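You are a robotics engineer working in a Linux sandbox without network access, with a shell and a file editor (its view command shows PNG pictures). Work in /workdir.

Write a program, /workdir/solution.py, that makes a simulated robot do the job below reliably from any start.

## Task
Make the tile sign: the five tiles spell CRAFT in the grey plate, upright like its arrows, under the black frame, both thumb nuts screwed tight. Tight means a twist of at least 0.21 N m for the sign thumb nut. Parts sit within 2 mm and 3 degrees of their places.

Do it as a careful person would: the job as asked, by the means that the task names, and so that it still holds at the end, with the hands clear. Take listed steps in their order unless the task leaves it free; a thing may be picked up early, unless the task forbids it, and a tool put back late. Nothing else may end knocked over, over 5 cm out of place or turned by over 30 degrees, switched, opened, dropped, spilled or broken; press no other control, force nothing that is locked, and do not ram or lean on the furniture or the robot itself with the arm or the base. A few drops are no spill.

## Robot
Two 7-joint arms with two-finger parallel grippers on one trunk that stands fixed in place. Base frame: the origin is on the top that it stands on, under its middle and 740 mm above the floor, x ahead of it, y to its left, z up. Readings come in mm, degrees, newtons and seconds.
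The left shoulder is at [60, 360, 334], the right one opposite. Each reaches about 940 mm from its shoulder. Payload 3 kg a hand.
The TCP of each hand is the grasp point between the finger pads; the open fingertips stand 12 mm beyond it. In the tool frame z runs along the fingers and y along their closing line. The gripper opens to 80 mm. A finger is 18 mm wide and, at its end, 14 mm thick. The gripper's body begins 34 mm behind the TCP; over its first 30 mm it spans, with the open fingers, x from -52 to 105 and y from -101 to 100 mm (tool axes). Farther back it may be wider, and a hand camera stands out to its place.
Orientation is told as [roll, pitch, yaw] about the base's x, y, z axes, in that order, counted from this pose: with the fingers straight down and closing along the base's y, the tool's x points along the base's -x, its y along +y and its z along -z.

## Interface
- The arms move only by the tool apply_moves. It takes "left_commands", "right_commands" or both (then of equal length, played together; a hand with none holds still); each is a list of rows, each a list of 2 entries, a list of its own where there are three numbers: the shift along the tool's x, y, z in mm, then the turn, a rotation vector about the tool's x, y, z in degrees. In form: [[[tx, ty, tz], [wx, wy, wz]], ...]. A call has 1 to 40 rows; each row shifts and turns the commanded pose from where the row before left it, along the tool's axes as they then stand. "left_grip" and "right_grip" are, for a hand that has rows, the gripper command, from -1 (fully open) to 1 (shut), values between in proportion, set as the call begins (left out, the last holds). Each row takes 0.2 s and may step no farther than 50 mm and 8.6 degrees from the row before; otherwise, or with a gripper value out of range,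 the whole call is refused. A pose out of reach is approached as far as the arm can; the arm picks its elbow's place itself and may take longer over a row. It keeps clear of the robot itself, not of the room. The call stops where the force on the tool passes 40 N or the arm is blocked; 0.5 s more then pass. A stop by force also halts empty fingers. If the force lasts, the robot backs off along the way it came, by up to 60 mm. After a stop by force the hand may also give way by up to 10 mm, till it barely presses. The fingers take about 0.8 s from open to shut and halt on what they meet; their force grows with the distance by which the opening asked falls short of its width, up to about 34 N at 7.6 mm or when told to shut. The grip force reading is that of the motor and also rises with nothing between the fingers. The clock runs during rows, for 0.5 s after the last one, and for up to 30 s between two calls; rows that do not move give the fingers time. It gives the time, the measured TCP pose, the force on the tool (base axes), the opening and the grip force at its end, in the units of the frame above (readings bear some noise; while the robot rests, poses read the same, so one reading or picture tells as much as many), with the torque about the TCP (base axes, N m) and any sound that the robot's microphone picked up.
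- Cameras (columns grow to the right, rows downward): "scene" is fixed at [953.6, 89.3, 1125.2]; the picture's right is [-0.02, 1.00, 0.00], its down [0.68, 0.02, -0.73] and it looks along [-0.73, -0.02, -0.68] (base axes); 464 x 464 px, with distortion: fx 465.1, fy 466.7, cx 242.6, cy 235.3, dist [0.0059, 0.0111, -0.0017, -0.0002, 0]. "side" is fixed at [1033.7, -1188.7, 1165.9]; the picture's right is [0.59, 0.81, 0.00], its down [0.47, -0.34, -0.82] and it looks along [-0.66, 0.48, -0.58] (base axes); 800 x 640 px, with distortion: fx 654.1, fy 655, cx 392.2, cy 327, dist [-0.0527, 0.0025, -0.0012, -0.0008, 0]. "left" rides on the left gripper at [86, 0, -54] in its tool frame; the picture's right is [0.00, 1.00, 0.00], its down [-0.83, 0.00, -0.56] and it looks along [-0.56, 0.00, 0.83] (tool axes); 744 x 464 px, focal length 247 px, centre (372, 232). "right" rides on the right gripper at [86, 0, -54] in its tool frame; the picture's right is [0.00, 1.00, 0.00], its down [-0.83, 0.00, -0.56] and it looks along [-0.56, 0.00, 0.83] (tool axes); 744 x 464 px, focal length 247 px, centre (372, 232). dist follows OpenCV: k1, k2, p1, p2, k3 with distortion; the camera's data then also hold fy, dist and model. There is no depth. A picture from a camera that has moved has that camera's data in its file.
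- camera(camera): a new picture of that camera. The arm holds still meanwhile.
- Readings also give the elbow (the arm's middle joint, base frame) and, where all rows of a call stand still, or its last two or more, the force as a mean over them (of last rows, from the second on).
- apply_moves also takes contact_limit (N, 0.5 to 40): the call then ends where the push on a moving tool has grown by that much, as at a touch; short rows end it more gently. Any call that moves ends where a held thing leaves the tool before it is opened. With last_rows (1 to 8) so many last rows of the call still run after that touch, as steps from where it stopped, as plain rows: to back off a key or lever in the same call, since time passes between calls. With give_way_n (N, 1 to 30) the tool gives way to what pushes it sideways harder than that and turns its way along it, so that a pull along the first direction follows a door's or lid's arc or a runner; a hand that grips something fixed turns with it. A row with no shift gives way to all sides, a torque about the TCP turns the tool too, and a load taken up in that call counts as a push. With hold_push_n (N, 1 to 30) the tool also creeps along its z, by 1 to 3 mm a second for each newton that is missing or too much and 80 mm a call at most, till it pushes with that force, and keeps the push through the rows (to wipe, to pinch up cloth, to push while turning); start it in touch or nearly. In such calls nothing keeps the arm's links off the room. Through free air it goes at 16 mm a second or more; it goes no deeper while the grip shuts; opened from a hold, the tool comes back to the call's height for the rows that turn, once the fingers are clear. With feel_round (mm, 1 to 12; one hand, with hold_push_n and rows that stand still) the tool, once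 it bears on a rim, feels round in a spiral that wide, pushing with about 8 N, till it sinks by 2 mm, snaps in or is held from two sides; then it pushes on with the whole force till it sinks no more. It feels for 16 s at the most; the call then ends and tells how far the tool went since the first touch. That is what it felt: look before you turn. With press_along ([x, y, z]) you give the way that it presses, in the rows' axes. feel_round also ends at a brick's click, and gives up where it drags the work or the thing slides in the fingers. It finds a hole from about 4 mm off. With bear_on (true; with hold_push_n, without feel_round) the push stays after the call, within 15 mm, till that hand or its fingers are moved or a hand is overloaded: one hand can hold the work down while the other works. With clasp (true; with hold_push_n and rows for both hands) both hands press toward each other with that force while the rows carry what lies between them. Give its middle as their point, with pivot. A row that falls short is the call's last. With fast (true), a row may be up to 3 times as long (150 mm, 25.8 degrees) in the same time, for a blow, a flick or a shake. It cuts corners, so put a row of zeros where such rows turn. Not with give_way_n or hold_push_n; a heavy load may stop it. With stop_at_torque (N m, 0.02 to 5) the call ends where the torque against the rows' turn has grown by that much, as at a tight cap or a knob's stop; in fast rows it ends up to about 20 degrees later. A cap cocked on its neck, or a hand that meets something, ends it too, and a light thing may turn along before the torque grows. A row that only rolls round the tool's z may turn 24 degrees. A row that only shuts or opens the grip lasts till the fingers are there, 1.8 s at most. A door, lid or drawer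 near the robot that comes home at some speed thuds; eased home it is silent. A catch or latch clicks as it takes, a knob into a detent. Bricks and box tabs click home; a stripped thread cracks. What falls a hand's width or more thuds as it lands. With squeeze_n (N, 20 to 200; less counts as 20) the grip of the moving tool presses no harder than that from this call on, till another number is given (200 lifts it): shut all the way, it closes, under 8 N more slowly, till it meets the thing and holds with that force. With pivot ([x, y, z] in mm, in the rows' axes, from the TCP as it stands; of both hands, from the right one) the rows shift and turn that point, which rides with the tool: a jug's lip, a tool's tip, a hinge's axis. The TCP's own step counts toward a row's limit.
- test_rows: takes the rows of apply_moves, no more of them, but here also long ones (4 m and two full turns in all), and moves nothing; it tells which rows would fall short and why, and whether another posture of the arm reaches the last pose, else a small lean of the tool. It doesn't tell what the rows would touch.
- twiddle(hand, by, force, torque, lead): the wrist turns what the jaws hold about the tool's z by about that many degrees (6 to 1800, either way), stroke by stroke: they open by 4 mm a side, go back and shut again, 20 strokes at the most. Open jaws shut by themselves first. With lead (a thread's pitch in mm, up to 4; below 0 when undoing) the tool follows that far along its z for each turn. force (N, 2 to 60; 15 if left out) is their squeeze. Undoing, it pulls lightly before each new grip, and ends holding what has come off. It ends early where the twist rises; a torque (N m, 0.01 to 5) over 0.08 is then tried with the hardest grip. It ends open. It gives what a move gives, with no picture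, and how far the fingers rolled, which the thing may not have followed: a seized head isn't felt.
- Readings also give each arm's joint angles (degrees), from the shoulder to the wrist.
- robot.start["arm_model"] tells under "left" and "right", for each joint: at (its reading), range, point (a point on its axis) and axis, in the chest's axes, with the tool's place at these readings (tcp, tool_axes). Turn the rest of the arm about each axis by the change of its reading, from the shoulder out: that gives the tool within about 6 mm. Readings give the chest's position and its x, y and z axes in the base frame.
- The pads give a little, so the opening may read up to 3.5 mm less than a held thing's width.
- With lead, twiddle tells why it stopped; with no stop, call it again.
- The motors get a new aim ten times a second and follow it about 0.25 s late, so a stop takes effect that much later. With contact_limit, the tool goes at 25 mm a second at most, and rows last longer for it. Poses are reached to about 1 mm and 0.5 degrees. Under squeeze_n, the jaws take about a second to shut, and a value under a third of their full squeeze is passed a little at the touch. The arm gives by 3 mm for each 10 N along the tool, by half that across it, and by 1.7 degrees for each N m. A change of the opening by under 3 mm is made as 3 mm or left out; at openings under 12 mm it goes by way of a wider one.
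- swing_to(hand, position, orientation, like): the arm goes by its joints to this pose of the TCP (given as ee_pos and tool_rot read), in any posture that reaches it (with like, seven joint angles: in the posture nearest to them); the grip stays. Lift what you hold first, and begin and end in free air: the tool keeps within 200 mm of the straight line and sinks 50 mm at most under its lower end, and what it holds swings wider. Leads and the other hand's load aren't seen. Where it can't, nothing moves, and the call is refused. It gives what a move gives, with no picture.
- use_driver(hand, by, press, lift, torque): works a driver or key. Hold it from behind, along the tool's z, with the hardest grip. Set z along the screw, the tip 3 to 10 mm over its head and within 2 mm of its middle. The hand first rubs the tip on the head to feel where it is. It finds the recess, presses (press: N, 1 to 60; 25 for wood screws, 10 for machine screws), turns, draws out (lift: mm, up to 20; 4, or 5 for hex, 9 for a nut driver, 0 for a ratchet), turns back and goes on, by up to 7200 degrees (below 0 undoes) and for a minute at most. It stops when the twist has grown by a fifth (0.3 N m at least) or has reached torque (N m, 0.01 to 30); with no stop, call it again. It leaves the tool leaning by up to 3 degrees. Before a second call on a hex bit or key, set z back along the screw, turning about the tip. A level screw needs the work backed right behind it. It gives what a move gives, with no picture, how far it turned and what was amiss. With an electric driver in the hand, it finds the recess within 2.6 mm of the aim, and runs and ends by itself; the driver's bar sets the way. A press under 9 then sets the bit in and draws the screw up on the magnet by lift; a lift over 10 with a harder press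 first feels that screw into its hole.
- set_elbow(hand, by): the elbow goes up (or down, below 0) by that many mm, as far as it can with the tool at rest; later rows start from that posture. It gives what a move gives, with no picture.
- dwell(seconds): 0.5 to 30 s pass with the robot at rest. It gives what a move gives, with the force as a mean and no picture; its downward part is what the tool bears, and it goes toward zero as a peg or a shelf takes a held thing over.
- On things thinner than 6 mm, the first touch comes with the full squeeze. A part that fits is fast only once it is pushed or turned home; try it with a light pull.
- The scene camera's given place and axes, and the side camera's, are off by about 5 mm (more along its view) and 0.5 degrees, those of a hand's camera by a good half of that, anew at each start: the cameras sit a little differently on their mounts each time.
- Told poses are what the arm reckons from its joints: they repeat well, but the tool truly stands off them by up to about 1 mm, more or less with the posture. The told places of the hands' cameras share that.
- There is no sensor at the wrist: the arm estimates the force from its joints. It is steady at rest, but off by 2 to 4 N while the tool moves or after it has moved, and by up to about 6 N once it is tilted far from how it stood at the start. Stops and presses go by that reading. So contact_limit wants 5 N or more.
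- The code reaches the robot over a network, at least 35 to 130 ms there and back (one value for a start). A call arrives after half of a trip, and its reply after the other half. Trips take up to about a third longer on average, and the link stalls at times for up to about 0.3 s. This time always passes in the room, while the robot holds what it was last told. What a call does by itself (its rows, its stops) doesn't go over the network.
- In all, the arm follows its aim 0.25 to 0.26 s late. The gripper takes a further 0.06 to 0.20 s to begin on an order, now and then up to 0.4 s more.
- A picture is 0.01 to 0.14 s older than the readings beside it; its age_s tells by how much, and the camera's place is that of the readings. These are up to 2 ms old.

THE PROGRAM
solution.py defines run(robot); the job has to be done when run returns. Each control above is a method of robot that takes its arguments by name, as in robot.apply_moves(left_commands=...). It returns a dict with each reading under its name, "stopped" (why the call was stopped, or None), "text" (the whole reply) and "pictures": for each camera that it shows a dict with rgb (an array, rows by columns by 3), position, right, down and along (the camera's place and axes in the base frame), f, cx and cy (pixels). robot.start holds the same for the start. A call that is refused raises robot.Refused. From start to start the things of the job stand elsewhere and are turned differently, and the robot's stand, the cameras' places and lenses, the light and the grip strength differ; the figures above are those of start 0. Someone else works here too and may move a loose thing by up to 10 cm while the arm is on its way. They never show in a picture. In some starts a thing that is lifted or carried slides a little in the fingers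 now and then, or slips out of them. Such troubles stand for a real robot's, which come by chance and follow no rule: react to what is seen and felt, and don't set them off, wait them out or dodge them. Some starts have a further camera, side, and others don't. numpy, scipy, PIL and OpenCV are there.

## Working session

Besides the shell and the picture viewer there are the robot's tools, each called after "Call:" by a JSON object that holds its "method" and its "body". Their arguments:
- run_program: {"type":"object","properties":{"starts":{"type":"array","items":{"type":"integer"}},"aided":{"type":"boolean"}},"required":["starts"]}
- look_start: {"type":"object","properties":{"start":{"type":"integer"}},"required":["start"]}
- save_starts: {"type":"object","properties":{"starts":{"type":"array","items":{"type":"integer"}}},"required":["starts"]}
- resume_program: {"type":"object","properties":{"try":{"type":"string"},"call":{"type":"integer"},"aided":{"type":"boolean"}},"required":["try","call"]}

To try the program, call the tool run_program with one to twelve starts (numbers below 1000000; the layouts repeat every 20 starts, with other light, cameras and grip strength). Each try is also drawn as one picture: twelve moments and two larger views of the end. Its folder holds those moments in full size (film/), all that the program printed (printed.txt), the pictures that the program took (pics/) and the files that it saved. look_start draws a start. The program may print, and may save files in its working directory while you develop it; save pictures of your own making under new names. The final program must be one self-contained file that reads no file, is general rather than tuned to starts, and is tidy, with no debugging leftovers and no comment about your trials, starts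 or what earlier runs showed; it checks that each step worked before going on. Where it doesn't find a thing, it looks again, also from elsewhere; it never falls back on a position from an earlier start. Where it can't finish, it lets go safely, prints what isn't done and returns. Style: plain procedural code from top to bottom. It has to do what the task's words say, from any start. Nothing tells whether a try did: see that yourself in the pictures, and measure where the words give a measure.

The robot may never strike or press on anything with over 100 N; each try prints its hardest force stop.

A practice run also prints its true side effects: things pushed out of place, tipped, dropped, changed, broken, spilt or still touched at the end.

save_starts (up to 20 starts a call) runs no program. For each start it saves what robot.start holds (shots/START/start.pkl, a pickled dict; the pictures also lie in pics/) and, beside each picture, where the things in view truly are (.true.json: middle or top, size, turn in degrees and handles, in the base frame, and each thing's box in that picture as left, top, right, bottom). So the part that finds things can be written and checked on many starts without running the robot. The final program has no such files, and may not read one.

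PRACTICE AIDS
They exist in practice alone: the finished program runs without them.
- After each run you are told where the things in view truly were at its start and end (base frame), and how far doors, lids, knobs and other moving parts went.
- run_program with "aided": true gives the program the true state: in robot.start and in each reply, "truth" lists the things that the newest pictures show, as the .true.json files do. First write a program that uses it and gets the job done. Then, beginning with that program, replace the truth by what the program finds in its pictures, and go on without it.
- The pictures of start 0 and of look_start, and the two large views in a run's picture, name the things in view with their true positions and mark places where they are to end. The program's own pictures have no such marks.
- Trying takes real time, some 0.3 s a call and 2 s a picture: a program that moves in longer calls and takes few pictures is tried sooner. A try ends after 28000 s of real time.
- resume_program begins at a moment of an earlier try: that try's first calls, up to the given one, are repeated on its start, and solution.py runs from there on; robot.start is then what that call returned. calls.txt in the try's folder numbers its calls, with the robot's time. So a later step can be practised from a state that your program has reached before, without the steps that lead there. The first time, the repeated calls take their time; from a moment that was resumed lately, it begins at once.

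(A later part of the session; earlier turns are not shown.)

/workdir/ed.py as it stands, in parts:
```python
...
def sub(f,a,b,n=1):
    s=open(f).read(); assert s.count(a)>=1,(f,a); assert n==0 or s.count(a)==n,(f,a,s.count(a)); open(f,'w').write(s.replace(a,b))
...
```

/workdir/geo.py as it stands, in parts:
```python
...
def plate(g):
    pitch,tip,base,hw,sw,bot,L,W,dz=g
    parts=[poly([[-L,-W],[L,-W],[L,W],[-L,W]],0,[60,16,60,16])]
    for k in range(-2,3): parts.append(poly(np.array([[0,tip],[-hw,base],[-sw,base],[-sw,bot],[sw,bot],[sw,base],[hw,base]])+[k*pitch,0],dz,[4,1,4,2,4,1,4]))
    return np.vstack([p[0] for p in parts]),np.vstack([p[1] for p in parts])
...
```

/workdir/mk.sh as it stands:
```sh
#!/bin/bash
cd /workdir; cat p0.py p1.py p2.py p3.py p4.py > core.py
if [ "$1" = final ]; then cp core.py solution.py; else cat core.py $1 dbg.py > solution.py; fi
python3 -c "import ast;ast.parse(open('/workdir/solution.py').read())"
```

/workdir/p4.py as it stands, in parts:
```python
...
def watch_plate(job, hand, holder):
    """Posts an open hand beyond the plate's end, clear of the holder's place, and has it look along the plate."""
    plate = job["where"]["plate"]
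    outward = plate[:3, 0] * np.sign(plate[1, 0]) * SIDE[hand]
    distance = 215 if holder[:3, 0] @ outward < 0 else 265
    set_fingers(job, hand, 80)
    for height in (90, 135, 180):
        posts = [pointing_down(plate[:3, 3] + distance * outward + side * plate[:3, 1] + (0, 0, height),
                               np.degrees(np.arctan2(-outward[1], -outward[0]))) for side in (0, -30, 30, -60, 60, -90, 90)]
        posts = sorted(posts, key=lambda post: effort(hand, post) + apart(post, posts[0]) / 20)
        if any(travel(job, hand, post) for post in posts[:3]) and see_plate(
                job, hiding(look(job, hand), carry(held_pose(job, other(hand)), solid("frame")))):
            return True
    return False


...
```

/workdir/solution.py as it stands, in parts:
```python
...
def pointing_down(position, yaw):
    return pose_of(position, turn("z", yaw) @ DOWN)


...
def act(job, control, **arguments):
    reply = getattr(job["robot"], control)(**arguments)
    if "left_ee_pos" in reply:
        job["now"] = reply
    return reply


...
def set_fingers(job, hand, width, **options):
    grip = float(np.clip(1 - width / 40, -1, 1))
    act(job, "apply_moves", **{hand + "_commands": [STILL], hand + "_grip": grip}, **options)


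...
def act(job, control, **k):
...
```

```bash
cd /workdir && awk 'length > 120 {print FILENAME": "FNR": "$0}' p0.py p1.py p2.py p3.py p4.py; sed -n 305,325p p4.py; cat ed.py; cat dbg.py | head -60; python3 -m pyflakes core.py 2>&1 | head
```

```text
p3.py: 92:         return max(((pose, share * min(count / 24, 1) - 0.1 * rank) for rank, (pose, _, share, count) in enumerate(fits)),
p4.py: 365:                                np.degrees(np.arctan2(-outward[1], -outward[0]))) for side in (0, -30, 30, -60, 60, -90, 90)]
p4.py: 496:     stopped = act(job, "apply_moves", **{hand + "_commands": rows, hand + "_grip": 1 - width / 40}, **options)["stopped"]

def seated(job, name, pose):
    place, play = place_of(job, name, pose), 3.0 if name == "frame" else 1.8
    return apart(pose, place) < play and angle_between(pose, place) < 2.8 and abs(pose[2, 3] - place[2, 3]) < 2.2


def sight_load(job, hand, tool):
    """Carries a tile or nut to this pose and looks at it and at the plate. Tells whether it is held well enough."""
    name, load_seen, plate_seen = job["held"][hand], False, False
    for post in viewpoints(hand, tool):
        if not travel(job, hand, post) or not holding(job, hand):
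            return False
        view = look(job, hand)
        load_seen = see_in_hand(job, hand, view) or load_seen
        plate_seen = plate_seen or see_plate(job, hiding(view, carry(held_pose(job, hand), solid(name))))
        if load_seen and plate_seen:
            grasp = job["grasp"][hand]
            return (tilt_between(grasp) < 9 and abs(grasp[0, 3]) < 6 and 0 < grasp[2, 3] < FINGERTIP - 1
                    and (post is tool or travel(job, hand, tool) and holding(job, hand)))
    return False

import re
def sub(f,a,b,n=1):
    s=open(f).read(); assert s.count(a)>=1,(f,a); assert n==0 or s.count(a)==n,(f,a,s.count(a)); open(f,'w').write(s.replace(a,b))
def fn(f,name,new):
    s=open(f).read(); m=re.search(r'^def %s\(.*?(?=^\S|\Z)'%name,s,re.S|re.M); assert m,name
    tail=s[m.end():]
    open(f,'w').write(s[:m.start()]+(new.strip('\n')+('\n\n\n' if tail else '\n') if new else '')+tail)


# ---- debug wrapper
import pickle as _pk, time as _time
np.set_printoptions(suppress=True, linewidth=200, precision=2)
_D = {'depth': 0, 'n': 0, 'calls': 0, 'job': None}
def _f(x):
    if isinstance(x, np.ndarray) and x.shape == (4, 4):
        if x[2, 2] < 0: return 'T[%.1f %.1f %.1f|%.1f t%.1f]' % (*x[:3, 3], heading(x), 180 - tilt_of(x))
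        return 'P[%.1f %.1f %.1f|%.1f t%.1f]' % (*x[:3, 3], yaw_of(x), tilt_of(x))
    if isinstance(x, np.ndarray): return str(x) if x.size < 9 else 'arr'
    if isinstance(x, dict): return 'v%d' % x.get('id', -1) if 'image' in x else ''
    if isinstance(x, (list, tuple)): return '(' + ' '.join(_f(y) for y in x) + ')'
    if isinstance(x, float): return '%.2f' % x
    return '' if callable(x) else str(x)[:70]
def _trace(name, enter=False, extra=None):
    fn = globals().get(name)
    if fn is None: return
    def w(*a, **k):
        if enter: print(' ' * _D['depth'] + '>' + name, ' '.join(_f(x) for x in a))
        _D['depth'] += 1
        try: r = fn(*a, **k)
        finally: _D['depth'] -= 1
        print(' ' * _D['depth'] + name, '' if enter else ' '.join(_f(x) for x in a), '=', _f(r), extra(*a) if extra else '')
        return r
    globals()[name] = w
def _tn(r): return [(x['centre'][2], x['yaw']) for x in r.get('truth') or [] if 'nut' in x['name'] and x['centre'][2] > 28]
_act = act
def act(job, control, **k):
    _D['job'] = job; _D['calls'] += 1
    try: r = _act(job, control, **k)
    except job['robot'].Refused as e:
        print(' ' * _D['depth'] + '#%d REFUSED' % _D['calls'], control, e); raise
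    if control == 'test_rows':
        if 'fall short' in r['text'] and 'another posture' not in r['text'] or 'fall short' in r['text'] and len(list(k.values())[0]) > 1: print(' ' * _D['depth'] + '#%d test' % _D['calls'], r['text'][:170])
    elif control != 'camera':
        h = k.get('hand') or ('left' if 'left_commands' in k else 'right')
        snd = [l for l in r['text'].split('\n') if 'sound' in l or 'heard' in l or 'micro' in l]
        print(' ' * _D['depth'] + '#%d %.0fs %s %s' % (_D['calls'], r['clock'], h[0], control[:5]), _f(tool_pose(job, h)), 'w%.1f' % opening(job, h), 'q', np.round(r[h + '_joint angles']).astype(int), 'E', np.round(r[h + '_elbow']).astype(int), 'F', r[h + '_ft_force'], 'M%.2f' % r[h + '_moment'][2], 'G%.0f' % r[h + '_gripper_force'], _tn(r) if 'stop_at_torque' in k or k.get(h + '_grip') == 1 else '', ('STOP ' + r['stopped'][:110]) if r['stopped'] else '', *snd)
        if control == 'twiddle': print('   TW', k, r[h + '_moment'], [l for l in r['text'].split('\n') if not l.startswith(('left_', 'right_', 'chest', 'clock'))])
    return r
_look = look
def look(job, hand):
    v = _look(job, hand); v['id'] = _D['calls']
    tr = job['now'].get('truth')
    _pk.dump(dict({k: x for k, x in v.items() if k not in ('image', 'free')}, hand=hand, opening=opening(job, hand), job={k: x for k, x in job.items() if k not in ('robot', 'now', 'bare', 'surveys')}, n=_D['calls'], jpg=cv2.imencode('.png', np.round(v['image']).astype(np.uint8))[1], truth=tr), open('v%03d.pkl' % _D['calls'], 'wb'))
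    return v
for _n in ('bring', 'pick_up', 'survey', 'set_down', 'lay_tile', 'lay_frame', 'set_nut', 'tighten', 'screw_down', 'turn_over'): _trace(_n, True)
for _n in ('spot', 'choose_grasp', 'check_tile', 'check_frame', 'check_nut', 'twist_borne', 'see_on_stud', 'sink', 'line_up', 'sight_load'): _trace(_n)
_trace('calibrate', True, lambda job, hand: (job['mount'][hand], _f(job['where'].get('plate'))))
_trace('see_frame_in_hand', False, lambda job, hand: _f(job['grasp'][hand]) + _f(held_pose(job, hand)) + str([(x['centre'], x['yaw'], x['tilt']) for x in job['now'].get('truth') or [] if x['name'] in ('sign frame', 'sign plate')]))
_trace('see_in_hand', False, lambda job, hand, v: _f(job['grasp'][hand]))
_trace('see_plate', False, lambda job, *a: _f(job['where'].get('plate')))
_fit = fit
def fit(*a, **k):
    import sys
    r = _fit(*a, **k); who = sys._getframe(1).f_code.co_name
    if who not in ('refine', '<listcomp>'): print(' ' * _D['depth'] + 'fit', who, _f(a[2]), _f(r[0]), '%.2f' % r[2], r[3])
    return r
_run = run
python3.13: No module named pyflakes
```

```bash
cd /workdir && cat > /tmp/t.py <<'EOF'
import sys; sys.path.insert(0,'/workdir')
from ed import *
sub('p3.py','''        return max(((pose, share * min(count / 24, 1) - 0.1 * rank) for rank, (pose, _, share, count) in enumerate(fits)),
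                   key=lambda pair: pair[1])
''','''        scored = [(pose, share * min(count / 24, 1) - 0.1 * rank) for rank, (pose, _, share, count) in enumerate(fits)]
        return max(scored, key=lambda pair: pair[1])
''')
sub('p4.py','''    set_fingers(job, hand, 80)
    for height in (90, 135, 180):
        posts = [pointing_down(plate[:3, 3] + distance * outward + side * plate[:3, 1] + (0, 0, height),
                               np.degrees(np.arctan2(-outward[1], -outward[0]))) for side in (0, -30, 30, -60, 60, -90, 90)]
''','''    yaw = np.degrees(np.arctan2(-outward[1], -outward[0]))
    set_fingers(job, hand, 80)
    for height in (90, 135, 180):
        posts = [pointing_down(plate[:3, 3] + distance * outward + side * plate[:3, 1] + (0, 0, height), yaw)
                 for side in (0, -30, 30, -60, 60, -90, 90)]
''')
sub('p4.py','''    stopped = act(job, "apply_moves", **{hand + "_commands": rows, hand + "_grip": 1 - width / 40}, **options)["stopped"]
''','''    orders = {hand + "_commands": rows, hand + "_grip": 1 - width / 40}
    stopped = act(job, "apply_moves", **orders, **options)["stopped"]
''')
EOF
python3 /tmp/t.py && ./mk.sh final && awk 'length > 120' solution.py | wc -l
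python3 - <<'EOF'
import ast,re
s=open('/workdir/solution.py').read()
t=ast.parse(s)
names=[]
for n in t.body:
    if isinstance(n,ast.FunctionDef): names.append(n.name)
    elif isinstance(n,ast.Assign):
        for x in ast.walk(n.targets[0]):
            if isinstance(x,ast.Name): names.append(x.id)
for n in names:
    if len(re.findall(r'\b%s\b'%n,s))<2: print('unused',n)
import builtins
# undefined names
g=set(names)|set(dir(builtins))|{'itertools','cv2','np','Rotation'}
for n in t.body:
    if isinstance(n,ast.FunctionDef):
        loc={x.id for x in ast.walk(n) if isinstance(x,ast.Name) and isinstance(x.ctx,ast.Store)}|{x.arg for x in ast.walk(n) if isinstance(x,ast.arg)}|{x.name for x in ast.walk(n) if isinstance(x,(ast.FunctionDef,ast.ExceptHandler))}
        used={x.id for x in ast.walk(n) if isinstance(x,ast.Name) and isinstance(x.ctx,ast.Load)}
        if used-loc-g: print(n.name,'undefined',used-loc-g)
        if loc-used-{n.name,'_'}: print(n.name,'unused local',loc-used-{n.name,'_'})
EOF
diff solution.py bak/core_039.py; grep -n "open(\|print(" solution.py
```

```text
0
go_by_joints unused local {None}
711,712c711,712
<         scored = [(pose, share * min(count / 24, 1) - 0.1 * rank) for rank, (pose, _, share, count) in enumerate(fits)]
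<         return max(scored, key=lambda pair: pair[1])
---
>         return max(((pose, share * min(count / 24, 1) - 0.1 * rank) for rank, (pose, _, share, count) in enumerate(fits)),
>                    key=lambda pair: pair[1])
1173d1172
<     yaw = np.degrees(np.arctan2(-outward[1], -outward[0]))
1176,1177c1175,1176
<         posts = [pointing_down(plate[:3, 3] + distance * outward + side * plate[:3, 1] + (0, 0, height), yaw)
<                  for side in (0, -30, 30, -60, 60, -90, 90)]
---
>         posts = [pointing_down(plate[:3, 3] + distance * outward + side * plate[:3, 1] + (0, 0, height),
>                                np.degrees(np.arctan2(-outward[1], -outward[0]))) for side in (0, -30, 30, -60, 60, -90, 90)]
1308,1309c1307
<     orders = {hand + "_commands": rows, hand + "_grip": 1 - width / 40}
<     stopped = act(job, "apply_moves", **orders, **options)["stopped"]
---
>     stopped = act(job, "apply_moves", **{hand + "_commands": rows, hand + "_grip": 1 - width / 40}, **options)["stopped"]
1467:        print("A call was refused:", refusal)
1474:    print("Not done: " + ", ".join(left) if left else "The sign is made.")
```

Call:
{"method": "run_program", "body": {"starts": [300,301,302,303,304,305,306,307,308,309,310,311], "aided": false}}

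```text
start 300: the program ran to its end; ended at 612 s after 407 calls; force stops 0; side effects: none; picture: runs/041_start300/film.png
truly, at the start (base frame, mm): sign plate middle [345.0, 45.0, 19.0], turned 90.0 degrees; purple letter tile middle [207.0, -268.0, 20.0], turned 105.0 degrees; green letter tile middle [229.0, -355.0, 20.0], turned -165.0 degrees; yellow letter tile middle [294.0, -245.0, 20.0], turned 105.0 degrees; red letter tile middle [229.0, 299.0, 20.0], turned -6.0 degrees; blue letter tile middle [238.0, 388.0, 20.0], turned 84.0 degrees; sign frame middle [196.0, 17.0, 23.0], turned 97.0 degrees; sign thumb nut middle [351.0, -348.0, 16.0], turned 149.0 degrees; sign thumb nut middle [312.0, 401.0, 16.0], turned 23.0 degrees; right tile board middle [278.0, 339.0, 8.0], turned 84.0 degrees; left tile board middle [261.0, -300.0, 8.0], turned 105.0 degrees
truly, at the end (base frame, mm): sign plate middle [348.0, 45.0, 19.0], turned 90.0 degrees; purple letter tile middle [348.0, 161.0, 16.0], turned 90.0 degrees; green letter tile middle [348.0, 45.0, 16.0], turned 90.0 degrees; yellow letter tile middle [348.0, -13.0, 16.0], turned 90.0 degrees; red letter tile middle [348.0, -71.0, 16.0], turned 90.0 degrees; blue letter tile middle [348.0, 103.0, 16.0], turned 90.0 degrees; sign frame middle [349.0, 45.0, 24.0], turned 90.0 degrees; sign thumb nut middle [348.0, 205.0, 34.0], turned -123.0 degrees; sign thumb nut middle [347.0, -115.0, 34.0], turned -105.0 degrees; first print browser page middle [237.0, 742.0, 553.0], turned to -44.0 degrees (shut -55.0, open 55.0)
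truly, parts that move: first print browser page turns from -55 (shut) to 55 (open) degrees: -44 at the start, -44 to -44 on the way, -44 at the end
The sign is made.

start 301: the program ran to its end; ended at 635 s after 414 calls; force stops 0; side effects: none; picture: runs/041_start301/film.png
truly, at the start (base frame, mm): sign plate middle [388.0, -65.0, 19.0], turned 91.0 degrees; purple letter tile middle [259.0, -363.0, 20.0], turned 89.0 degrees; green letter tile middle [257.0, -453.0, 20.0], turned 179.0 degrees; yellow letter tile middle [349.0, -365.0, 20.0], turned 89.0 degrees; red letter tile middle [320.0, 186.0, 20.0], turned 14.0 degrees; blue letter tile middle [298.0, 273.0, 20.0], turned 104.0 degrees; sign frame middle [234.0, -89.0, 23.0], turned 93.0 degrees; sign thumb nut middle [360.0, -477.0, 16.0], turned -134.0 degrees; sign thumb nut middle [405.0, 316.0, 16.0], turned -116.0 degrees; left tile board middle [303.0, -409.0, 8.0], turned 89.0 degrees; right tile board middle [353.0, 241.0, 8.0], turned 104.0 degrees; frame rest board middle [234.0, -89.0, 10.0], turned 93.0 degrees
truly, at the end (base frame, mm): sign plate middle [387.0, -65.0, 19.0], turned 91.0 degrees; purple letter tile middle [384.0, 51.0, 16.0], turned 92.0 degrees; green letter tile middle [387.0, -65.0, 16.0], turned 91.0 degrees; yellow letter tile middle [389.0, -123.0, 16.0], turned 91.0 degrees; red letter tile middle [390.0, -181.0, 16.0], turned 91.0 degrees; blue letter tile middle [386.0, -7.0, 16.0], turned 91.0 degrees; sign frame middle [387.0, -65.0, 24.0], turned 91.0 degrees; sign thumb nut middle [391.0, -225.0, 34.0], turned -150.0 degrees; sign thumb nut middle [384.0, 95.0, 34.0], turned 160.0 degrees; first print browser page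 middle [287.0, 642.0, 553.0], turned to -44.0 degrees (shut -55.0, open 55.0); second print browser page middle [304.0, 707.0, 553.0], turned to -36.0 degrees (shut -55.0, open 55.0)
truly, parts that move: first print browser page turns from -55 (shut) to 55 (open) degrees: -44 at the start, -44 to -44 on the way, -44 at the end; second print browser page turns from -55 (shut) to 55 (open) degrees: -36 at the start, -36 to -36 on the way, -36 at the end
The sign is made.

start 302: the program ran to its end; ended at 284 s after 259 calls; force stops 0; side effects: none; picture: runs/041_start302/film.png
truly, at the start (base frame, mm): sign plate middle [262.0, 41.0, 19.0], turned -93.0 degrees; purple letter tile middle [397.0, 302.0, 20.0], turned -93.0 degrees; green letter tile middle [401.0, 392.0, 20.0], turned -3.0 degrees; yellow letter tile middle [307.0, 307.0, 20.0], turned -93.0 degrees; red letter tile middle [360.0, -265.0, 20.0], turned 177.0 degrees; blue letter tile middle [355.0, -355.0, 20.0], turned -93.0 degrees; sign frame middle [410.0, 59.0, 23.0], turned -82.0 degrees; sign thumb nut middle [304.0, 434.0, 16.0], turned 41.0 degrees; sign thumb nut middle [260.0, -273.0, 16.0], turned 164.0 degrees; right tile board middle [312.0, -308.0, 8.0], turned -93.0 degrees; frame rest board middle [410.0, 59.0, 10.0], turned -82.0 degrees; left tile board middle [354.0, 349.0, 8.0], turned -93.0 degrees
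truly, at the end (base frame, mm): sign plate middle [262.0, 41.0, 19.0], turned -93.0 degrees; purple letter tile middle [256.0, -75.0, 16.0], turned -93.0 degrees; green letter tile middle [263.0, 40.0, 16.0], turned -93.0 degrees; yellow letter tile middle [265.0, 98.0, 16.0], turned -93.0 degrees; red letter tile middle [269.0, 156.0, 16.0], turned -93.0 degrees; blue letter tile middle [259.0, -18.0, 16.0], turned -93.0 degrees; sign frame middle [263.0, 40.0, 24.0], turned -93.0 degrees; sign thumb nut middle [304.0, 434.0, 16.0], turned 41.0 degrees; sign thumb nut middle [260.0, -273.0, 16.0], turned 164.0 degrees; first print browser page middle [363.0, -692.0, 553.0], turned to -44.0 degrees (shut -55.0, open 55.0); second print browser page middle [346.0, -757.0, 553.0], turned to -36.0 degrees (shut -55.0, open 55.0)
truly, parts that move: first print browser page turns from -55 (shut) to 55 (open) degrees: -44 at the start, -44 to -44 on the way, -44 at the end; second print browser page turns from -55 (shut) to 55 (open) degrees: -36 at the start, -36 to -36 on the way, -36 at the end
Not done: first nut, second nut

start 303: the program ran to its end; ended at 508 s after 340 calls; force stops 0; side effects: none; picture: runs/041_start303/film.png
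truly, at the start (base frame, mm): sign plate middle [255.0, -61.0, 19.0], turned -88.0 degrees; purple letter tile middle [366.0, 195.0, 20.0], turned -99.0 degrees; green letter tile middle [380.0, 284.0, 20.0], turned -9.0 degrees; yellow letter tile middle [277.0, 209.0, 20.0], turned -99.0 degrees; red letter tile middle [368.0, -347.0, 20.0], turned 172.0 degrees; blue letter tile middle [356.0, -436.0, 20.0], turned -98.0 degrees; sign frame middle [405.0, -53.0, 23.0], turned -95.0 degrees; sign thumb nut middle [264.0, 328.0, 16.0], turned -8.0 degrees; sign thumb nut middle [257.0, -349.0, 16.0], turned -144.0 degrees; frame rest board middle [405.0, -53.0, 10.0], turned -95.0 degrees; right tile board middle [317.0, -385.0, 8.0], turned -98.0 degrees; left tile board middle [329.0, 246.0, 8.0], turned -99.0 degrees
truly, at the end (base frame, mm): sign plate middle [255.0, -60.0, 19.0], turned -88.0 degrees; purple letter tile middle [258.0, -176.0, 16.0], turned -88.0 degrees; green letter tile middle [256.0, -60.0, 16.0], turned -88.0 degrees; yellow letter tile middle [254.0, -2.0, 16.0], turned -88.0 degrees; red letter tile middle [252.0, 55.0, 16.0], turned -88.0 degrees; blue letter tile middle [257.0, -118.0, 16.0], turned -89.0 degrees; sign frame middle [254.0, -60.0, 24.0], turned -89.0 degrees; sign thumb nut middle [251.0, 100.0, 34.0], turned -103.0 degrees; sign thumb nut middle [259.0, -220.0, 34.0], turned -162.0 degrees; first print browser page middle [363.0, -792.0, 553.0], turned to -44.0 degrees (shut -55.0, open 55.0)
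truly, parts that move: first print browser page turns from -55 (shut) to 55 (open) degrees: -44 at the start, -44 to -44 on the way, -44 at the end
The sign is made.

start 304: the program ran to its end; ended at 529 s after 349 calls; force stops 0; side effects: none; picture: runs/041_start304/film.png
truly, at the start (base frame, mm): sign plate middle [252.0, 25.0, 19.0], turned -85.0 degrees; purple letter tile middle [381.0, 275.0, 20.0], turned -88.0 degrees; green letter tile middle [377.0, 365.0, 20.0], turned 2.0 degrees; yellow letter tile middle [291.0, 271.0, 20.0], turned -88.0 degrees; red letter tile middle [341.0, -274.0, 20.0], turned 179.0 degrees; blue letter tile middle [340.0, -364.0, 20.0], turned -91.0 degrees; sign frame middle [388.0, 18.0, 23.0], turned -86.0 degrees; sign thumb nut middle [390.0, 464.0, 8.0], turned 172.0 degrees; sign thumb nut middle [276.0, -261.0, 16.0], turned 122.0 degrees; left tile board middle [334.0, 318.0, 8.0], turned -88.0 degrees; right tile board middle [295.0, -319.0, 8.0], turned -91.0 degrees; frame rest board middle [388.0, 18.0, 10.0], turned -86.0 degrees
truly, at the end (base frame, mm): sign plate middle [253.0, 25.0, 19.0], turned -85.0 degrees; purple letter tile middle [263.0, -91.0, 16.0], turned -85.0 degrees; green letter tile middle [252.0, 25.0, 16.0], turned -85.0 degrees; yellow letter tile middle [248.0, 83.0, 16.0], turned -85.0 degrees; red letter tile middle [242.0, 141.0, 16.0], turned -85.0 degrees; blue letter tile middle [258.0, -33.0, 16.0], turned -85.0 degrees; sign frame middle [253.0, 25.0, 24.0], turned -85.0 degrees; sign thumb nut middle [267.0, -134.0, 34.0], turned -73.0 degrees; sign thumb nut middle [239.0, 184.0, 34.0], turned -83.0 degrees; first print browser page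 middle [363.0, -692.0, 553.0], turned to -44.0 degrees (shut -55.0, open 55.0)
truly, parts that move: first print browser page turns from -55 (shut) to 55 (open) degrees: -44 at the start, -44 to -44 on the way, -44 at the end
The sign is made.

start 305: the program ran to its end; ended at 944 s after 790 calls; force stops 0; side effects: none; picture: runs/041_start305/film.png
truly, at the start (base frame, mm): sign plate middle [247.0, 31.0, 19.0], turned -91.0 degrees; purple letter tile middle [372.0, 280.0, 20.0], turned -90.0 degrees; green letter tile middle [372.0, 370.0, 20.0], turned 0.0 degrees; yellow letter tile middle [282.0, 279.0, 20.0], turned -90.0 degrees; red letter tile middle [369.0, -268.0, 20.0], turned -179.0 degrees; blue letter tile middle [370.0, -358.0, 20.0], turned -89.0 degrees; sign frame middle [383.0, 11.0, 23.0], turned -86.0 degrees; sign thumb nut middle [244.0, 404.0, 16.0], turned -130.0 degrees; sign thumb nut middle [267.0, -326.0, 16.0], turned -166.0 degrees; frame rest board middle [383.0, 11.0, 10.0], turned -86.0 degrees; right tile board middle [325.0, -314.0, 8.0], turned -89.0 degrees; left tile board middle [327.0, 325.0, 8.0], turned -90.0 degrees
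truly, at the end (base frame, mm): sign plate middle [244.0, 27.0, 19.0], turned -91.0 degrees; purple letter tile middle [241.0, -90.0, 16.0], turned -92.0 degrees; green letter tile middle [244.0, 27.0, 16.0], turned -92.0 degrees; yellow letter tile middle [245.0, 84.0, 16.0], turned -92.0 degrees; red letter tile middle [247.0, 142.0, 16.0], turned -92.0 degrees; blue letter tile middle [243.0, -31.0, 16.0], turned -92.0 degrees; sign frame middle [243.0, 26.0, 24.0], turned -92.0 degrees; sign thumb nut middle [248.0, 186.0, 34.0], turned 68.0 degrees; sign thumb nut middle [240.0, -133.0, 34.0], turned 165.0 degrees; first print browser page middle [363.0, -692.0, 553.0], turned to -44.0 degrees (shut -55.0, open 55.0); second print browser page middle [346.0, -757.0, 553.0], turned to -36.0 degrees (shut -55.0, open 55.0)
truly, parts that move: first print browser page turns from -55 (shut) to 55 (open) degrees: -44 at the start, -44 to -44 on the way, -44 at the end; second print browser page turns from -55 (shut) to 55 (open) degrees: -36 at the start, -36 to -36 on the way, -36 at the end
The sign is made.

start 306: the program ran to its end; ended at 504 s after 337 calls; force stops 0; side effects: none; picture: runs/041_start306/film.png
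truly, at the start (base frame, mm): sign plate middle [435.0, 12.0, 19.0], turned 100.0 degrees; purple letter tile middle [262.0, -245.0, 20.0], turned 68.0 degrees; green letter tile middle [228.0, -328.0, 20.0], turned 158.0 degrees; yellow letter tile middle [345.0, -279.0, 20.0], turned 68.0 degrees; red letter tile middle [290.0, 288.0, 20.0], turned -3.0 degrees; blue letter tile middle [295.0, 378.0, 20.0], turned 87.0 degrees; sign frame middle [266.0, 18.0, 23.0], turned 82.0 degrees; sign thumb nut middle [332.0, -368.0, 16.0], turned -37.0 degrees; sign thumb nut middle [421.0, 298.0, 16.0], turned 47.0 degrees; right tile board middle [338.0, 330.0, 8.0], turned 87.0 degrees; frame rest board middle [266.0, 18.0, 10.0], turned 82.0 degrees; left tile board middle [286.0, -304.0, 8.0], turned 68.0 degrees
truly, at the end (base frame, mm): sign plate middle [437.0, 14.0, 19.0], turned 99.0 degrees; purple letter tile middle [419.0, 128.0, 16.0], turned 98.0 degrees; green letter tile middle [437.0, 15.0, 16.0], turned 99.0 degrees; yellow letter tile middle [446.0, -43.0, 16.0], turned 99.0 degrees; red letter tile middle [455.0, -100.0, 16.0], turned 99.0 degrees; blue letter tile middle [427.0, 72.0, 16.0], turned 99.0 degrees; sign frame middle [436.0, 15.0, 24.0], turned 99.0 degrees; sign thumb nut middle [461.0, -144.0, 34.0], turned -60.0 degrees; sign thumb nut middle [412.0, 172.0, 34.0], turned -47.0 degrees; first print browser page middle [287.0, 742.0, 553.0], turned to -44.0 degrees (shut -55.0, open 55.0); second print browser page middle [304.0, 807.0, 553.0], turned to -36.0 degrees (shut -55.0, open 55.0)
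truly, parts that move: first print browser page turns from -55 (shut) to 55 (open) degrees: -44 at the start, -44 to -44 on the way, -44 at the end; second print browser page turns from -55 (shut) to 55 (open) degrees: -36 at the start, -36 to -36 on the way, -36 at the end
The sign is made.

start 307: the program ran to its end; ended at 497 s after 323 calls; force stops 0; side effects: none; picture: runs/041_start307/film.png
truly, at the start (base frame, mm): sign plate middle [404.0, 65.0, 19.0], turned 83.0 degrees; purple letter tile middle [285.0, -185.0, 20.0], turned 90.0 degrees; green letter tile middle [285.0, -275.0, 20.0], turned -180.0 degrees; yellow letter tile middle [375.0, -185.0, 20.0], turned 90.0 degrees; red letter tile middle [284.0, 357.0, 20.0], turned -2.0 degrees; blue letter tile middle [287.0, 447.0, 20.0], turned 88.0 degrees; sign frame middle [265.0, 79.0, 23.0], turned 93.0 degrees; sign thumb nut middle [225.0, -322.0, 8.0], turned 85.0 degrees; sign thumb nut middle [393.0, 351.0, 16.0], turned -174.0 degrees; right tile board middle [330.0, 401.0, 8.0], turned 88.0 degrees; frame rest board middle [265.0, 79.0, 10.0], turned 93.0 degrees; left tile board middle [330.0, -230.0, 8.0], turned 90.0 degrees
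truly, at the end (base frame, mm): sign plate middle [406.0, 66.0, 19.0], turned 83.0 degrees; purple letter tile middle [421.0, 182.0, 16.0], turned 83.0 degrees; green letter tile middle [406.0, 66.0, 16.0], turned 83.0 degrees; yellow letter tile middle [398.0, 8.0, 16.0], turned 83.0 degrees; red letter tile middle [391.0, -49.0, 16.0], turned 83.0 degrees; blue letter tile middle [413.0, 124.0, 16.0], turned 83.0 degrees; sign frame middle [405.0, 66.0, 24.0], turned 83.0 degrees; sign thumb nut middle [385.0, -92.0, 34.0], turned 78.0 degrees; sign thumb nut middle [427.0, 225.0, 34.0], turned 78.0 degrees; first print browser page middle [287.0, 792.0, 553.0], turned to -44.0 degrees (shut -55.0, open 55.0)
truly, parts that move: first print browser page turns from -55 (shut) to 55 (open) degrees: -44 at the start, -44 to -44 on the way, -44 at the end
The sign is made.

start 308: the program ran to its end; ended at 672 s after 481 calls; force stops 0; side effects: none; picture: runs/041_start308/film.png
truly, at the start (base frame, mm): sign plate middle [251.0, -74.0, 19.0], turned -96.0 degrees; purple letter tile middle [392.0, 194.0, 20.0], turned -81.0 degrees; green letter tile middle [378.0, 283.0, 20.0], turned 9.0 degrees; yellow letter tile middle [303.0, 180.0, 20.0], turned -81.0 degrees; red letter tile middle [365.0, -341.0, 20.0], turned 179.0 degrees; blue letter tile middle [363.0, -431.0, 20.0], turned -91.0 degrees; sign frame middle [408.0, -77.0, 23.0], turned -83.0 degrees; sign thumb nut middle [281.0, 295.0, 16.0], turned 49.0 degrees; sign thumb nut middle [291.0, -377.0, 16.0], turned 41.0 degrees; frame rest board middle [408.0, -77.0, 10.0], turned -83.0 degrees; right tile board middle [319.0, -385.0, 8.0], turned -91.0 degrees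; first print browser page middle [363.0, -792.0, 553.0], turned to -44.0 degrees (shut -55.0, open 55.0); left tile board middle [340.0, 231.0, 8.0], turned -81.0 degrees
truly, at the end (base frame, mm): sign plate middle [251.0, -73.0, 19.0], turned -96.0 degrees; purple letter tile middle [239.0, -188.0, 16.0], turned -96.0 degrees; green letter tile middle [250.0, -73.0, 16.0], turned -95.0 degrees; yellow letter tile middle [256.0, -15.0, 16.0], turned -96.0 degrees; red letter tile middle [262.0, 42.0, 16.0], turned -96.0 degrees; blue letter tile middle [245.0, -130.0, 16.0], turned -96.0 degrees; sign frame middle [250.0, -73.0, 24.0], turned -96.0 degrees; sign thumb nut middle [267.0, 86.0, 34.0], turned -60.0 degrees; sign thumb nut middle [234.0, -232.0, 34.0], turned 7.0 degrees; first print browser page middle [363.0, -792.0, 553.0], turned to -44.0 degrees (shut -55.0, open 55.0)
truly, parts that move: first print browser page turns from -55 (shut) to 55 (open) degrees: -44 at the start, -44 to -44 on the way, -44 at the end
The sign is made.

start 309: the program ran to its end; ended at 573 s after 395 calls; force stops 0; side effects: none; picture: runs/041_start309/film.png
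truly, at the start (base frame, mm): sign plate middle [399.0, 38.0, 19.0], turned 87.0 degrees; purple letter tile middle [271.0, -271.0, 20.0], turned 116.0 degrees; green letter tile middle [310.0, -352.0, 20.0], turned -154.0 degrees; yellow letter tile middle [352.0, -231.0, 20.0], turned 116.0 degrees; red letter tile middle [288.0, 308.0, 20.0], turned -10.0 degrees; blue letter tile middle [303.0, 397.0, 20.0], turned 80.0 degrees; sign frame middle [274.0, 44.0, 23.0], turned 89.0 degrees; sign thumb nut middle [369.0, -381.0, 12.0], turned -143.0 degrees; sign thumb nut middle [351.0, 325.0, 16.0], turned 61.0 degrees; right tile board middle [339.0, 345.0, 8.0], turned 80.0 degrees
truly, at the end (base frame, mm): sign plate middle [398.0, 35.0, 19.0], turned 87.0 degrees; purple letter tile middle [405.0, 150.0, 16.0], turned 87.0 degrees; green letter tile middle [398.0, 35.0, 16.0], turned 86.0 degrees; yellow letter tile middle [395.0, -23.0, 16.0], turned 86.0 degrees; red letter tile middle [392.0, -80.0, 16.0], turned 87.0 degrees; blue letter tile middle [401.0, 93.0, 16.0], turned 87.0 degrees; sign frame middle [399.0, 34.0, 24.0], turned 87.0 degrees; sign thumb nut middle [407.0, 195.0, 34.0], turned -69.0 degrees; sign thumb nut middle [389.0, -125.0, 34.0], turned -156.0 degrees; first print browser page middle [287.0, 742.0, 553.0], turned to -44.0 degrees (shut -55.0, open 55.0); second print browser page middle [304.0, 807.0, 553.0], turned to -36.0 degrees (shut -55.0, open 55.0)
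truly, parts that move: first print browser page turns from -55 (shut) to 55 (open) degrees: -44 at the start, -44 to -44 on the way, -44 at the end; second print browser page turns from -55 (shut) to 55 (open) degrees: -36 at the start, -36 to -36 on the way, -36 at the end
The sign is made.

start 310: the program ran to its end; ended at 541 s after 362 calls; force stops 0; side effects: none; picture: runs/041_start310/film.png
truly, at the start (base frame, mm): sign plate middle [404.0, 119.0, 19.0], turned 92.0 degrees; purple letter tile middle [242.0, -182.0, 20.0], turned 108.0 degrees; green letter tile middle [270.0, -267.0, 20.0], turned -162.0 degrees; yellow letter tile middle [328.0, -154.0, 20.0], turned 108.0 degrees; red letter tile middle [284.0, 428.0, 20.0], turned -9.0 degrees; blue letter tile middle [299.0, 517.0, 20.0], turned 81.0 degrees; sign frame middle [239.0, 126.0, 23.0], turned 95.0 degrees; sign thumb nut middle [381.0, -237.0, 16.0], turned -144.0 degrees; sign thumb nut middle [405.0, 391.0, 16.0], turned 45.0 degrees; right tile board middle [336.0, 466.0, 8.0], turned 81.0 degrees
truly, at the end (base frame, mm): sign plate middle [404.0, 119.0, 19.0], turned 92.0 degrees; purple letter tile middle [399.0, 234.0, 16.0], turned 92.0 degrees; green letter tile middle [404.0, 119.0, 16.0], turned 92.0 degrees; yellow letter tile middle [406.0, 61.0, 16.0], turned 92.0 degrees; red letter tile middle [407.0, 3.0, 16.0], turned 92.0 degrees; blue letter tile middle [401.0, 177.0, 16.0], turned 92.0 degrees; sign frame middle [403.0, 119.0, 24.0], turned 92.0 degrees; sign thumb nut middle [409.0, -41.0, 34.0], turned -172.0 degrees; sign thumb nut middle [398.0, 278.0, 34.0], turned -82.0 degrees
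The sign is made.

start 311: the program ran to its end; ended at 503 s after 334 calls; force stops 0; side effects: none; picture: runs/041_start311/film.png
truly, at the start (base frame, mm): sign plate middle [403.0, 73.0, 19.0], turned 98.0 degrees; purple letter tile middle [275.0, -203.0, 20.0], turned 78.0 degrees; green letter tile middle [257.0, -291.0, 20.0], turned 168.0 degrees; yellow letter tile middle [363.0, -222.0, 20.0], turned 78.0 degrees; red letter tile middle [285.0, 347.0, 20.0], turned -4.0 degrees; blue letter tile middle [292.0, 437.0, 20.0], turned 86.0 degrees; sign frame middle [252.0, 64.0, 23.0], turned 86.0 degrees; sign thumb nut middle [318.0, -316.0, 16.0], turned 2.0 degrees; sign thumb nut middle [374.0, 395.0, 16.0], turned -19.0 degrees; right tile board middle [333.0, 389.0, 8.0], turned 86.0 degrees
truly, at the end (base frame, mm): sign plate middle [403.0, 74.0, 19.0], turned 97.0 degrees; purple letter tile middle [388.0, 189.0, 16.0], turned 97.0 degrees; green letter tile middle [403.0, 74.0, 16.0], turned 97.0 degrees; yellow letter tile middle [411.0, 17.0, 16.0], turned 98.0 degrees; red letter tile middle [418.0, -41.0, 16.0], turned 98.0 degrees; blue letter tile middle [395.0, 131.0, 16.0], turned 97.0 degrees; sign frame middle [402.0, 75.0, 24.0], turned 97.0 degrees; sign thumb nut middle [424.0, -85.0, 34.0], turned -37.0 degrees; sign thumb nut middle [383.0, 233.0, 34.0], turned -136.0 degrees; first print browser page middle [287.0, 792.0, 553.0], turned to -44.0 degrees (shut -55.0, open 55.0)
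truly, parts that move: first print browser page turns from -55 (shut) to 55 (open) degrees: -44 at the start, -44 to -44 on the way, -44 at the end
The sign is made.
```

View /workdir/runs/041_start302/film.png

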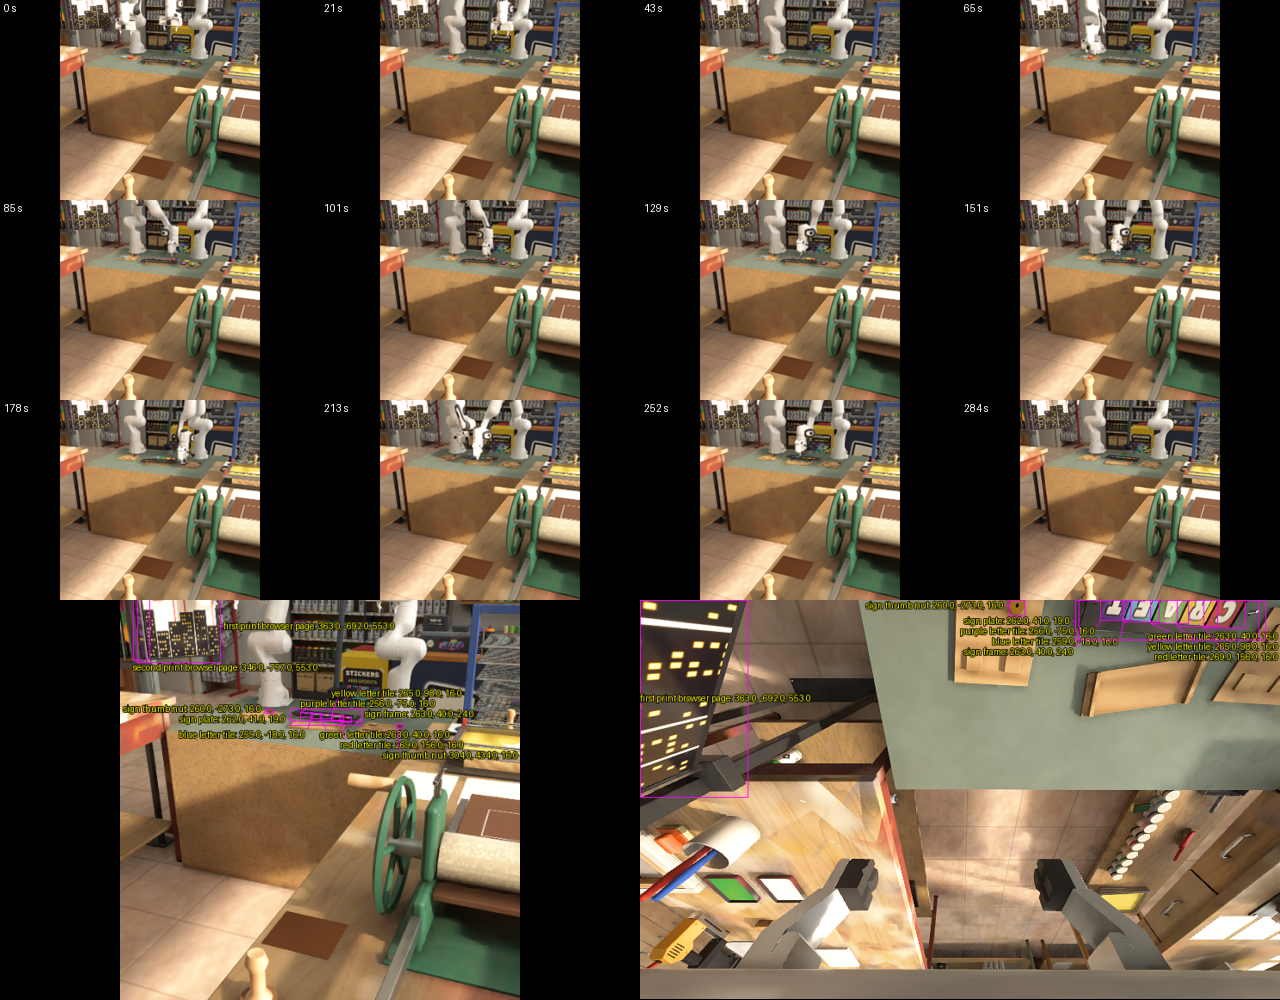

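```bash
cd /workdir && ls runs/041_start302 runs/041_start302/pics | head -120; tail -70 runs/041_start302/calls.txt | cut -c1-220
```

```text
runs/041_start302:
calls.txt
film
film.png
pics
printed.txt
solution.py

runs/041_start302/pics:
000_left.json
000_left.png
000_right.json
000_right.png
000_scene.json
000_scene.png
000_side.json
000_side.png
003_left.json
003_left.png
006_right.json
006_right.png
011_left.json
011_left.png
013_left.json
013_left.png
016_left.json
016_left.png
018_left.json
018_left.png
022_right.json
022_right.png
025_right.json
025_right.png
027_right.json
027_right.png
030_right.json
030_right.png
036_right.json
036_right.png
047_right.json
047_right.png
050_right.json
050_right.png
060_right.json
060_right.png
068_right.json
068_right.png
078_right.json
078_right.png
092_right.json
092_right.png
101_left.json
101_left.png
112_left.json
112_left.png
118_left.json
118_left.png
126_left.json
126_left.png
137_left.json
137_left.png
143_left.json
143_left.png
159_left.json
159_left.png
166_left.json
166_left.png
176_left.json
176_left.png
183_left.json
183_left.png
188_left.json
188_left.png
204_right.json
204_right.png
207_right.json
207_right.png
210_right.json
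210_right.png
223_right.json
223_right.png
229_right.json
229_right.png
232_right.json
232_right.png
236_right.json
236_right.png
240_right.json
240_right.png
249_left.json
249_left.png
190 225.2 s apply_moves
191 226.0 s apply_moves
192 226.9 s apply_moves
193 228.5 s apply_moves
194 228.5 s camera
195 228.9 s test_rows
196 231.0 s apply_moves
197 231.9 s apply_moves
198 232.0 s test_rows
199 233.5 s apply_moves
200 233.6 s camera
201 233.7 s test_rows
202 235.8 s apply_moves
203 235.8 s camera
204 236.9 s apply_moves
205 237.8 s apply_moves
206 237.8 s camera
207 238.9 s apply_moves
208 239.9 s apply_moves
209 241.4 s apply_moves
210 241.4 s camera
211 243.7 s apply_moves
212 244.7 s apply_moves
213 245.6 s apply_moves
214 246.6 s apply_moves
215 251.8 s swing_to
216 252.9 s apply_moves
217 255.7 s swing_to
218 255.8 s camera
219 256.5 s test_rows
220 257.4 s apply_moves
221 257.9 s test_rows
222 258.6 s apply_moves
223 259.0 s test_rows
224 259.8 s apply_moves
225 260.2 s test_rows
226 260.9 s apply_moves
227 261.4 s test_rows
228 262.1 s apply_moves
229 262.6 s test_rows
230 263.3 s apply_moves
231 263.7 s test_rows
232 264.5 s apply_moves
233 264.9 s test_rows
234 265.7 s apply_moves
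235 266.1 s test_rows
236 266.9 s apply_moves
237 267.3 s test_rows
238 268.1 s apply_moves
239 268.5 s test_rows
240 269.3 s apply_moves
241 269.7 s test_rows
242 270.5 s apply_moves
243 270.9 s test_rows
244 271.7 s apply_moves
245 272.2 s test_rows
246 272.9 s apply_moves
247 273.4 s test_rows
248 274.1 s apply_moves
249 274.6 s test_rows
250 275.3 s apply_moves
251 275.8 s test_rows
252 276.5 s apply_moves
253 277.0 s test_rows
254 277.8 s apply_moves
255 278.2 s test_rows
256 279.0 s apply_moves
257 279.4 s test_rows
258 280.1 s apply_moves
259 283.8 s swing_to
```

```bash
cd /workdir && cp solution.py bak/core_041.py && ./mk.sh && cat lg seg && tail -20 dbg.py
```

```text
#!/bin/bash
grep -v '^ *$' /workdir/runs/$1/printed.txt | sed 's/ E \[[^]]*\]//; s/stopped in row/row/; s/the force on the tool changed by as much as/touch/' | cut -c1-${2:-175}
#!/bin/bash
# seg RUN FROM TO [width]
/workdir/lg $1 230 | grep -v '^ *fit\|line_up\|^ *$' | sed -n "/$2/,/$3/p" | sed 's/ M-*[0-9.]* G/ G/; s/STOP row/ST/; s/touch was asked.*//' | cut -c1-${4:-170}
for _n in ('spot', 'choose_grasp', 'check_tile', 'check_frame', 'check_nut', 'twist_borne', 'see_on_stud', 'sink', 'line_up', 'sight_load'): _trace(_n)
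_trace('calibrate', True, lambda job, hand: (job['mount'][hand], _f(job['where'].get('plate'))))
_trace('see_frame_in_hand', False, lambda job, hand: _f(job['grasp'][hand]) + _f(held_pose(job, hand)) + str([(x['centre'], x['yaw'], x['tilt']) for x in job['now'].get('truth') or [] if x['name'] in ('sign frame', 'sign plate')]))
_trace('see_in_hand', False, lambda job, hand, v: _f(job['grasp'][hand]))
_trace('see_plate', False, lambda job, *a: _f(job['where'].get('plate')))
_fit = fit
def fit(*a, **k):
    import sys
    r = _fit(*a, **k); who = sys._getframe(1).f_code.co_name
    if who not in ('refine', '<listcomp>'): print(' ' * _D['depth'] + 'fit', who, _f(a[2]), _f(r[0]), '%.2f' % r[2], r[3])
    return r
_run = run
def run(robot):
    t = _time.time()
    try: _run(robot)
    finally:
        job = _D['job']
        if job: _pk.dump({k: x for k, x in job.items() if k not in ('robot', 'now', 'surveys')}, open('job.pkl', 'wb'))
        print('\n' * 0 + ' ' * 3000)
        print('END', job and job['done'], job and job['screwed'], _D['calls'], 'calls', int(_time.time() - t), 's')
```

Call:
{"method": "run_program", "body": {"starts": [302,305], "aided": false}}

```text
start 302: the program ran to its end; ended at 566 s after 394 calls; force stops 0; side effects: none; picture: runs/042_start302/film.png
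truly, at the start (base frame, mm): sign plate middle [262.0, 41.0, 19.0], turned -93.0 degrees; purple letter tile middle [397.0, 302.0, 20.0], turned -93.0 degrees; green letter tile middle [401.0, 392.0, 20.0], turned -3.0 degrees; yellow letter tile middle [307.0, 307.0, 20.0], turned -93.0 degrees; red letter tile middle [360.0, -265.0, 20.0], turned 177.0 degrees; blue letter tile middle [355.0, -355.0, 20.0], turned -93.0 degrees; sign frame middle [410.0, 59.0, 23.0], turned -82.0 degrees; sign thumb nut middle [304.0, 434.0, 16.0], turned 41.0 degrees; sign thumb nut middle [260.0, -273.0, 16.0], turned 164.0 degrees; right tile board middle [312.0, -308.0, 8.0], turned -93.0 degrees; frame rest board middle [410.0, 59.0, 10.0], turned -82.0 degrees; left tile board middle [354.0, 349.0, 8.0], turned -93.0 degrees
truly, at the end (base frame, mm): sign plate middle [264.0, 42.0, 19.0], turned -93.0 degrees; purple letter tile middle [258.0, -74.0, 16.0], turned -94.0 degrees; green letter tile middle [264.0, 42.0, 16.0], turned -93.0 degrees; yellow letter tile middle [267.0, 100.0, 16.0], turned -93.0 degrees; red letter tile middle [271.0, 158.0, 16.0], turned -93.0 degrees; blue letter tile middle [261.0, -16.0, 16.0], turned -93.0 degrees; sign frame middle [265.0, 41.0, 24.0], turned -93.0 degrees; sign thumb nut middle [255.0, -118.0, 34.0], turned -91.0 degrees; sign thumb nut middle [274.0, 201.0, 34.0], turned -50.0 degrees; first print browser page middle [363.0, -692.0, 553.0], turned to -44.0 degrees (shut -55.0, open 55.0); second print browser page middle [346.0, -757.0, 553.0], turned to -36.0 degrees (shut -55.0, open 55.0)
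truly, parts that move: first print browser page turns from -55 (shut) to 55 (open) degrees: -44 at the start, -44 to -44 on the way, -44 at the end; second print browser page turns from -55 (shut) to 55 (open) degrees: -36 at the start, -36 to -36 on the way, -36 at the end
                                                                                                                                                                                                                                                                                                                                                                                                                                                                                                                                                                                                                                                                                                                                                                                                                                                                                                                                                                                                                                                                                                                                                                                                                                                                                                                                                                                                                                                                                                                                                                                                                                                                                                                                                                                                                                                                                                                                                                                                                                                                                                                                                                                                            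                                                                                                                                                                                                                                                                  
END ['C', 'R', 'A', 'F', 'T', 'frame', 'first nut', 'second nut'] {'first nut': 1, 'second nut': -1} 394 calls 778 s

start 305: the program ran to its end; ended at 638 s after 442 calls; force stops 0; side effects: none; picture: runs/042_start305/film.png
truly, at the start (base frame, mm): sign plate middle [247.0, 31.0, 19.0], turned -91.0 degrees; purple letter tile middle [372.0, 280.0, 20.0], turned -90.0 degrees; green letter tile middle [372.0, 370.0, 20.0], turned 0.0 degrees; yellow letter tile middle [282.0, 279.0, 20.0], turned -90.0 degrees; red letter tile middle [369.0, -268.0, 20.0], turned -179.0 degrees; blue letter tile middle [370.0, -358.0, 20.0], turned -89.0 degrees; sign frame middle [383.0, 11.0, 23.0], turned -86.0 degrees; sign thumb nut middle [244.0, 404.0, 16.0], turned -130.0 degrees; sign thumb nut middle [267.0, -326.0, 16.0], turned -166.0 degrees; frame rest board middle [383.0, 11.0, 10.0], turned -86.0 degrees; right tile board middle [325.0, -314.0, 8.0], turned -89.0 degrees; left tile board middle [327.0, 325.0, 8.0], turned -90.0 degrees
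truly, at the end (base frame, mm): sign plate middle [246.0, 30.0, 19.0], turned -92.0 degrees; purple letter tile middle [242.0, -86.0, 16.0], turned -92.0 degrees; green letter tile middle [246.0, 30.0, 16.0], turned -92.0 degrees; yellow letter tile middle [248.0, 88.0, 16.0], turned -92.0 degrees; red letter tile middle [250.0, 145.0, 16.0], turned -92.0 degrees; blue letter tile middle [244.0, -28.0, 16.0], turned -92.0 degrees; sign frame middle [246.0, 29.0, 24.0], turned -92.0 degrees; sign thumb nut middle [251.0, 190.0, 34.0], turned 67.0 degrees; sign thumb nut middle [241.0, -130.0, 34.0], turned 163.0 degrees; first print browser page middle [363.0, -692.0, 553.0], turned to -44.0 degrees (shut -55.0, open 55.0); second print browser page middle [346.0, -757.0, 553.0], turned to -36.0 degrees (shut -55.0, open 55.0)
truly, parts that move: first print browser page turns from -55 (shut) to 55 (open) degrees: -44 at the start, -44 to -44 on the way, -44 at the end; second print browser page turns from -55 (shut) to 55 (open) degrees: -36 at the start, -36 to -36 on the way, -36 at the end
                                                                                                                                                                                                                                                                                                                                                                                                                                                                                                                                                                                                                                                                                                                                                                                                                                                                                                                                                                                                                                                                                                                                                                                                                                                                                                                                  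                                                                                                                                                                                                                                                                                                                                                                                                                                                                                                                                                                                                                                                                                                                                                                                                                                                                                                                                                                                                                                                                                                                                            
END ['C', 'R', 'A', 'F', 'T', 'frame', 'first nut', 'second nut'] {'first nut': -1, 'second nut': 1} 442 calls 882 s
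```

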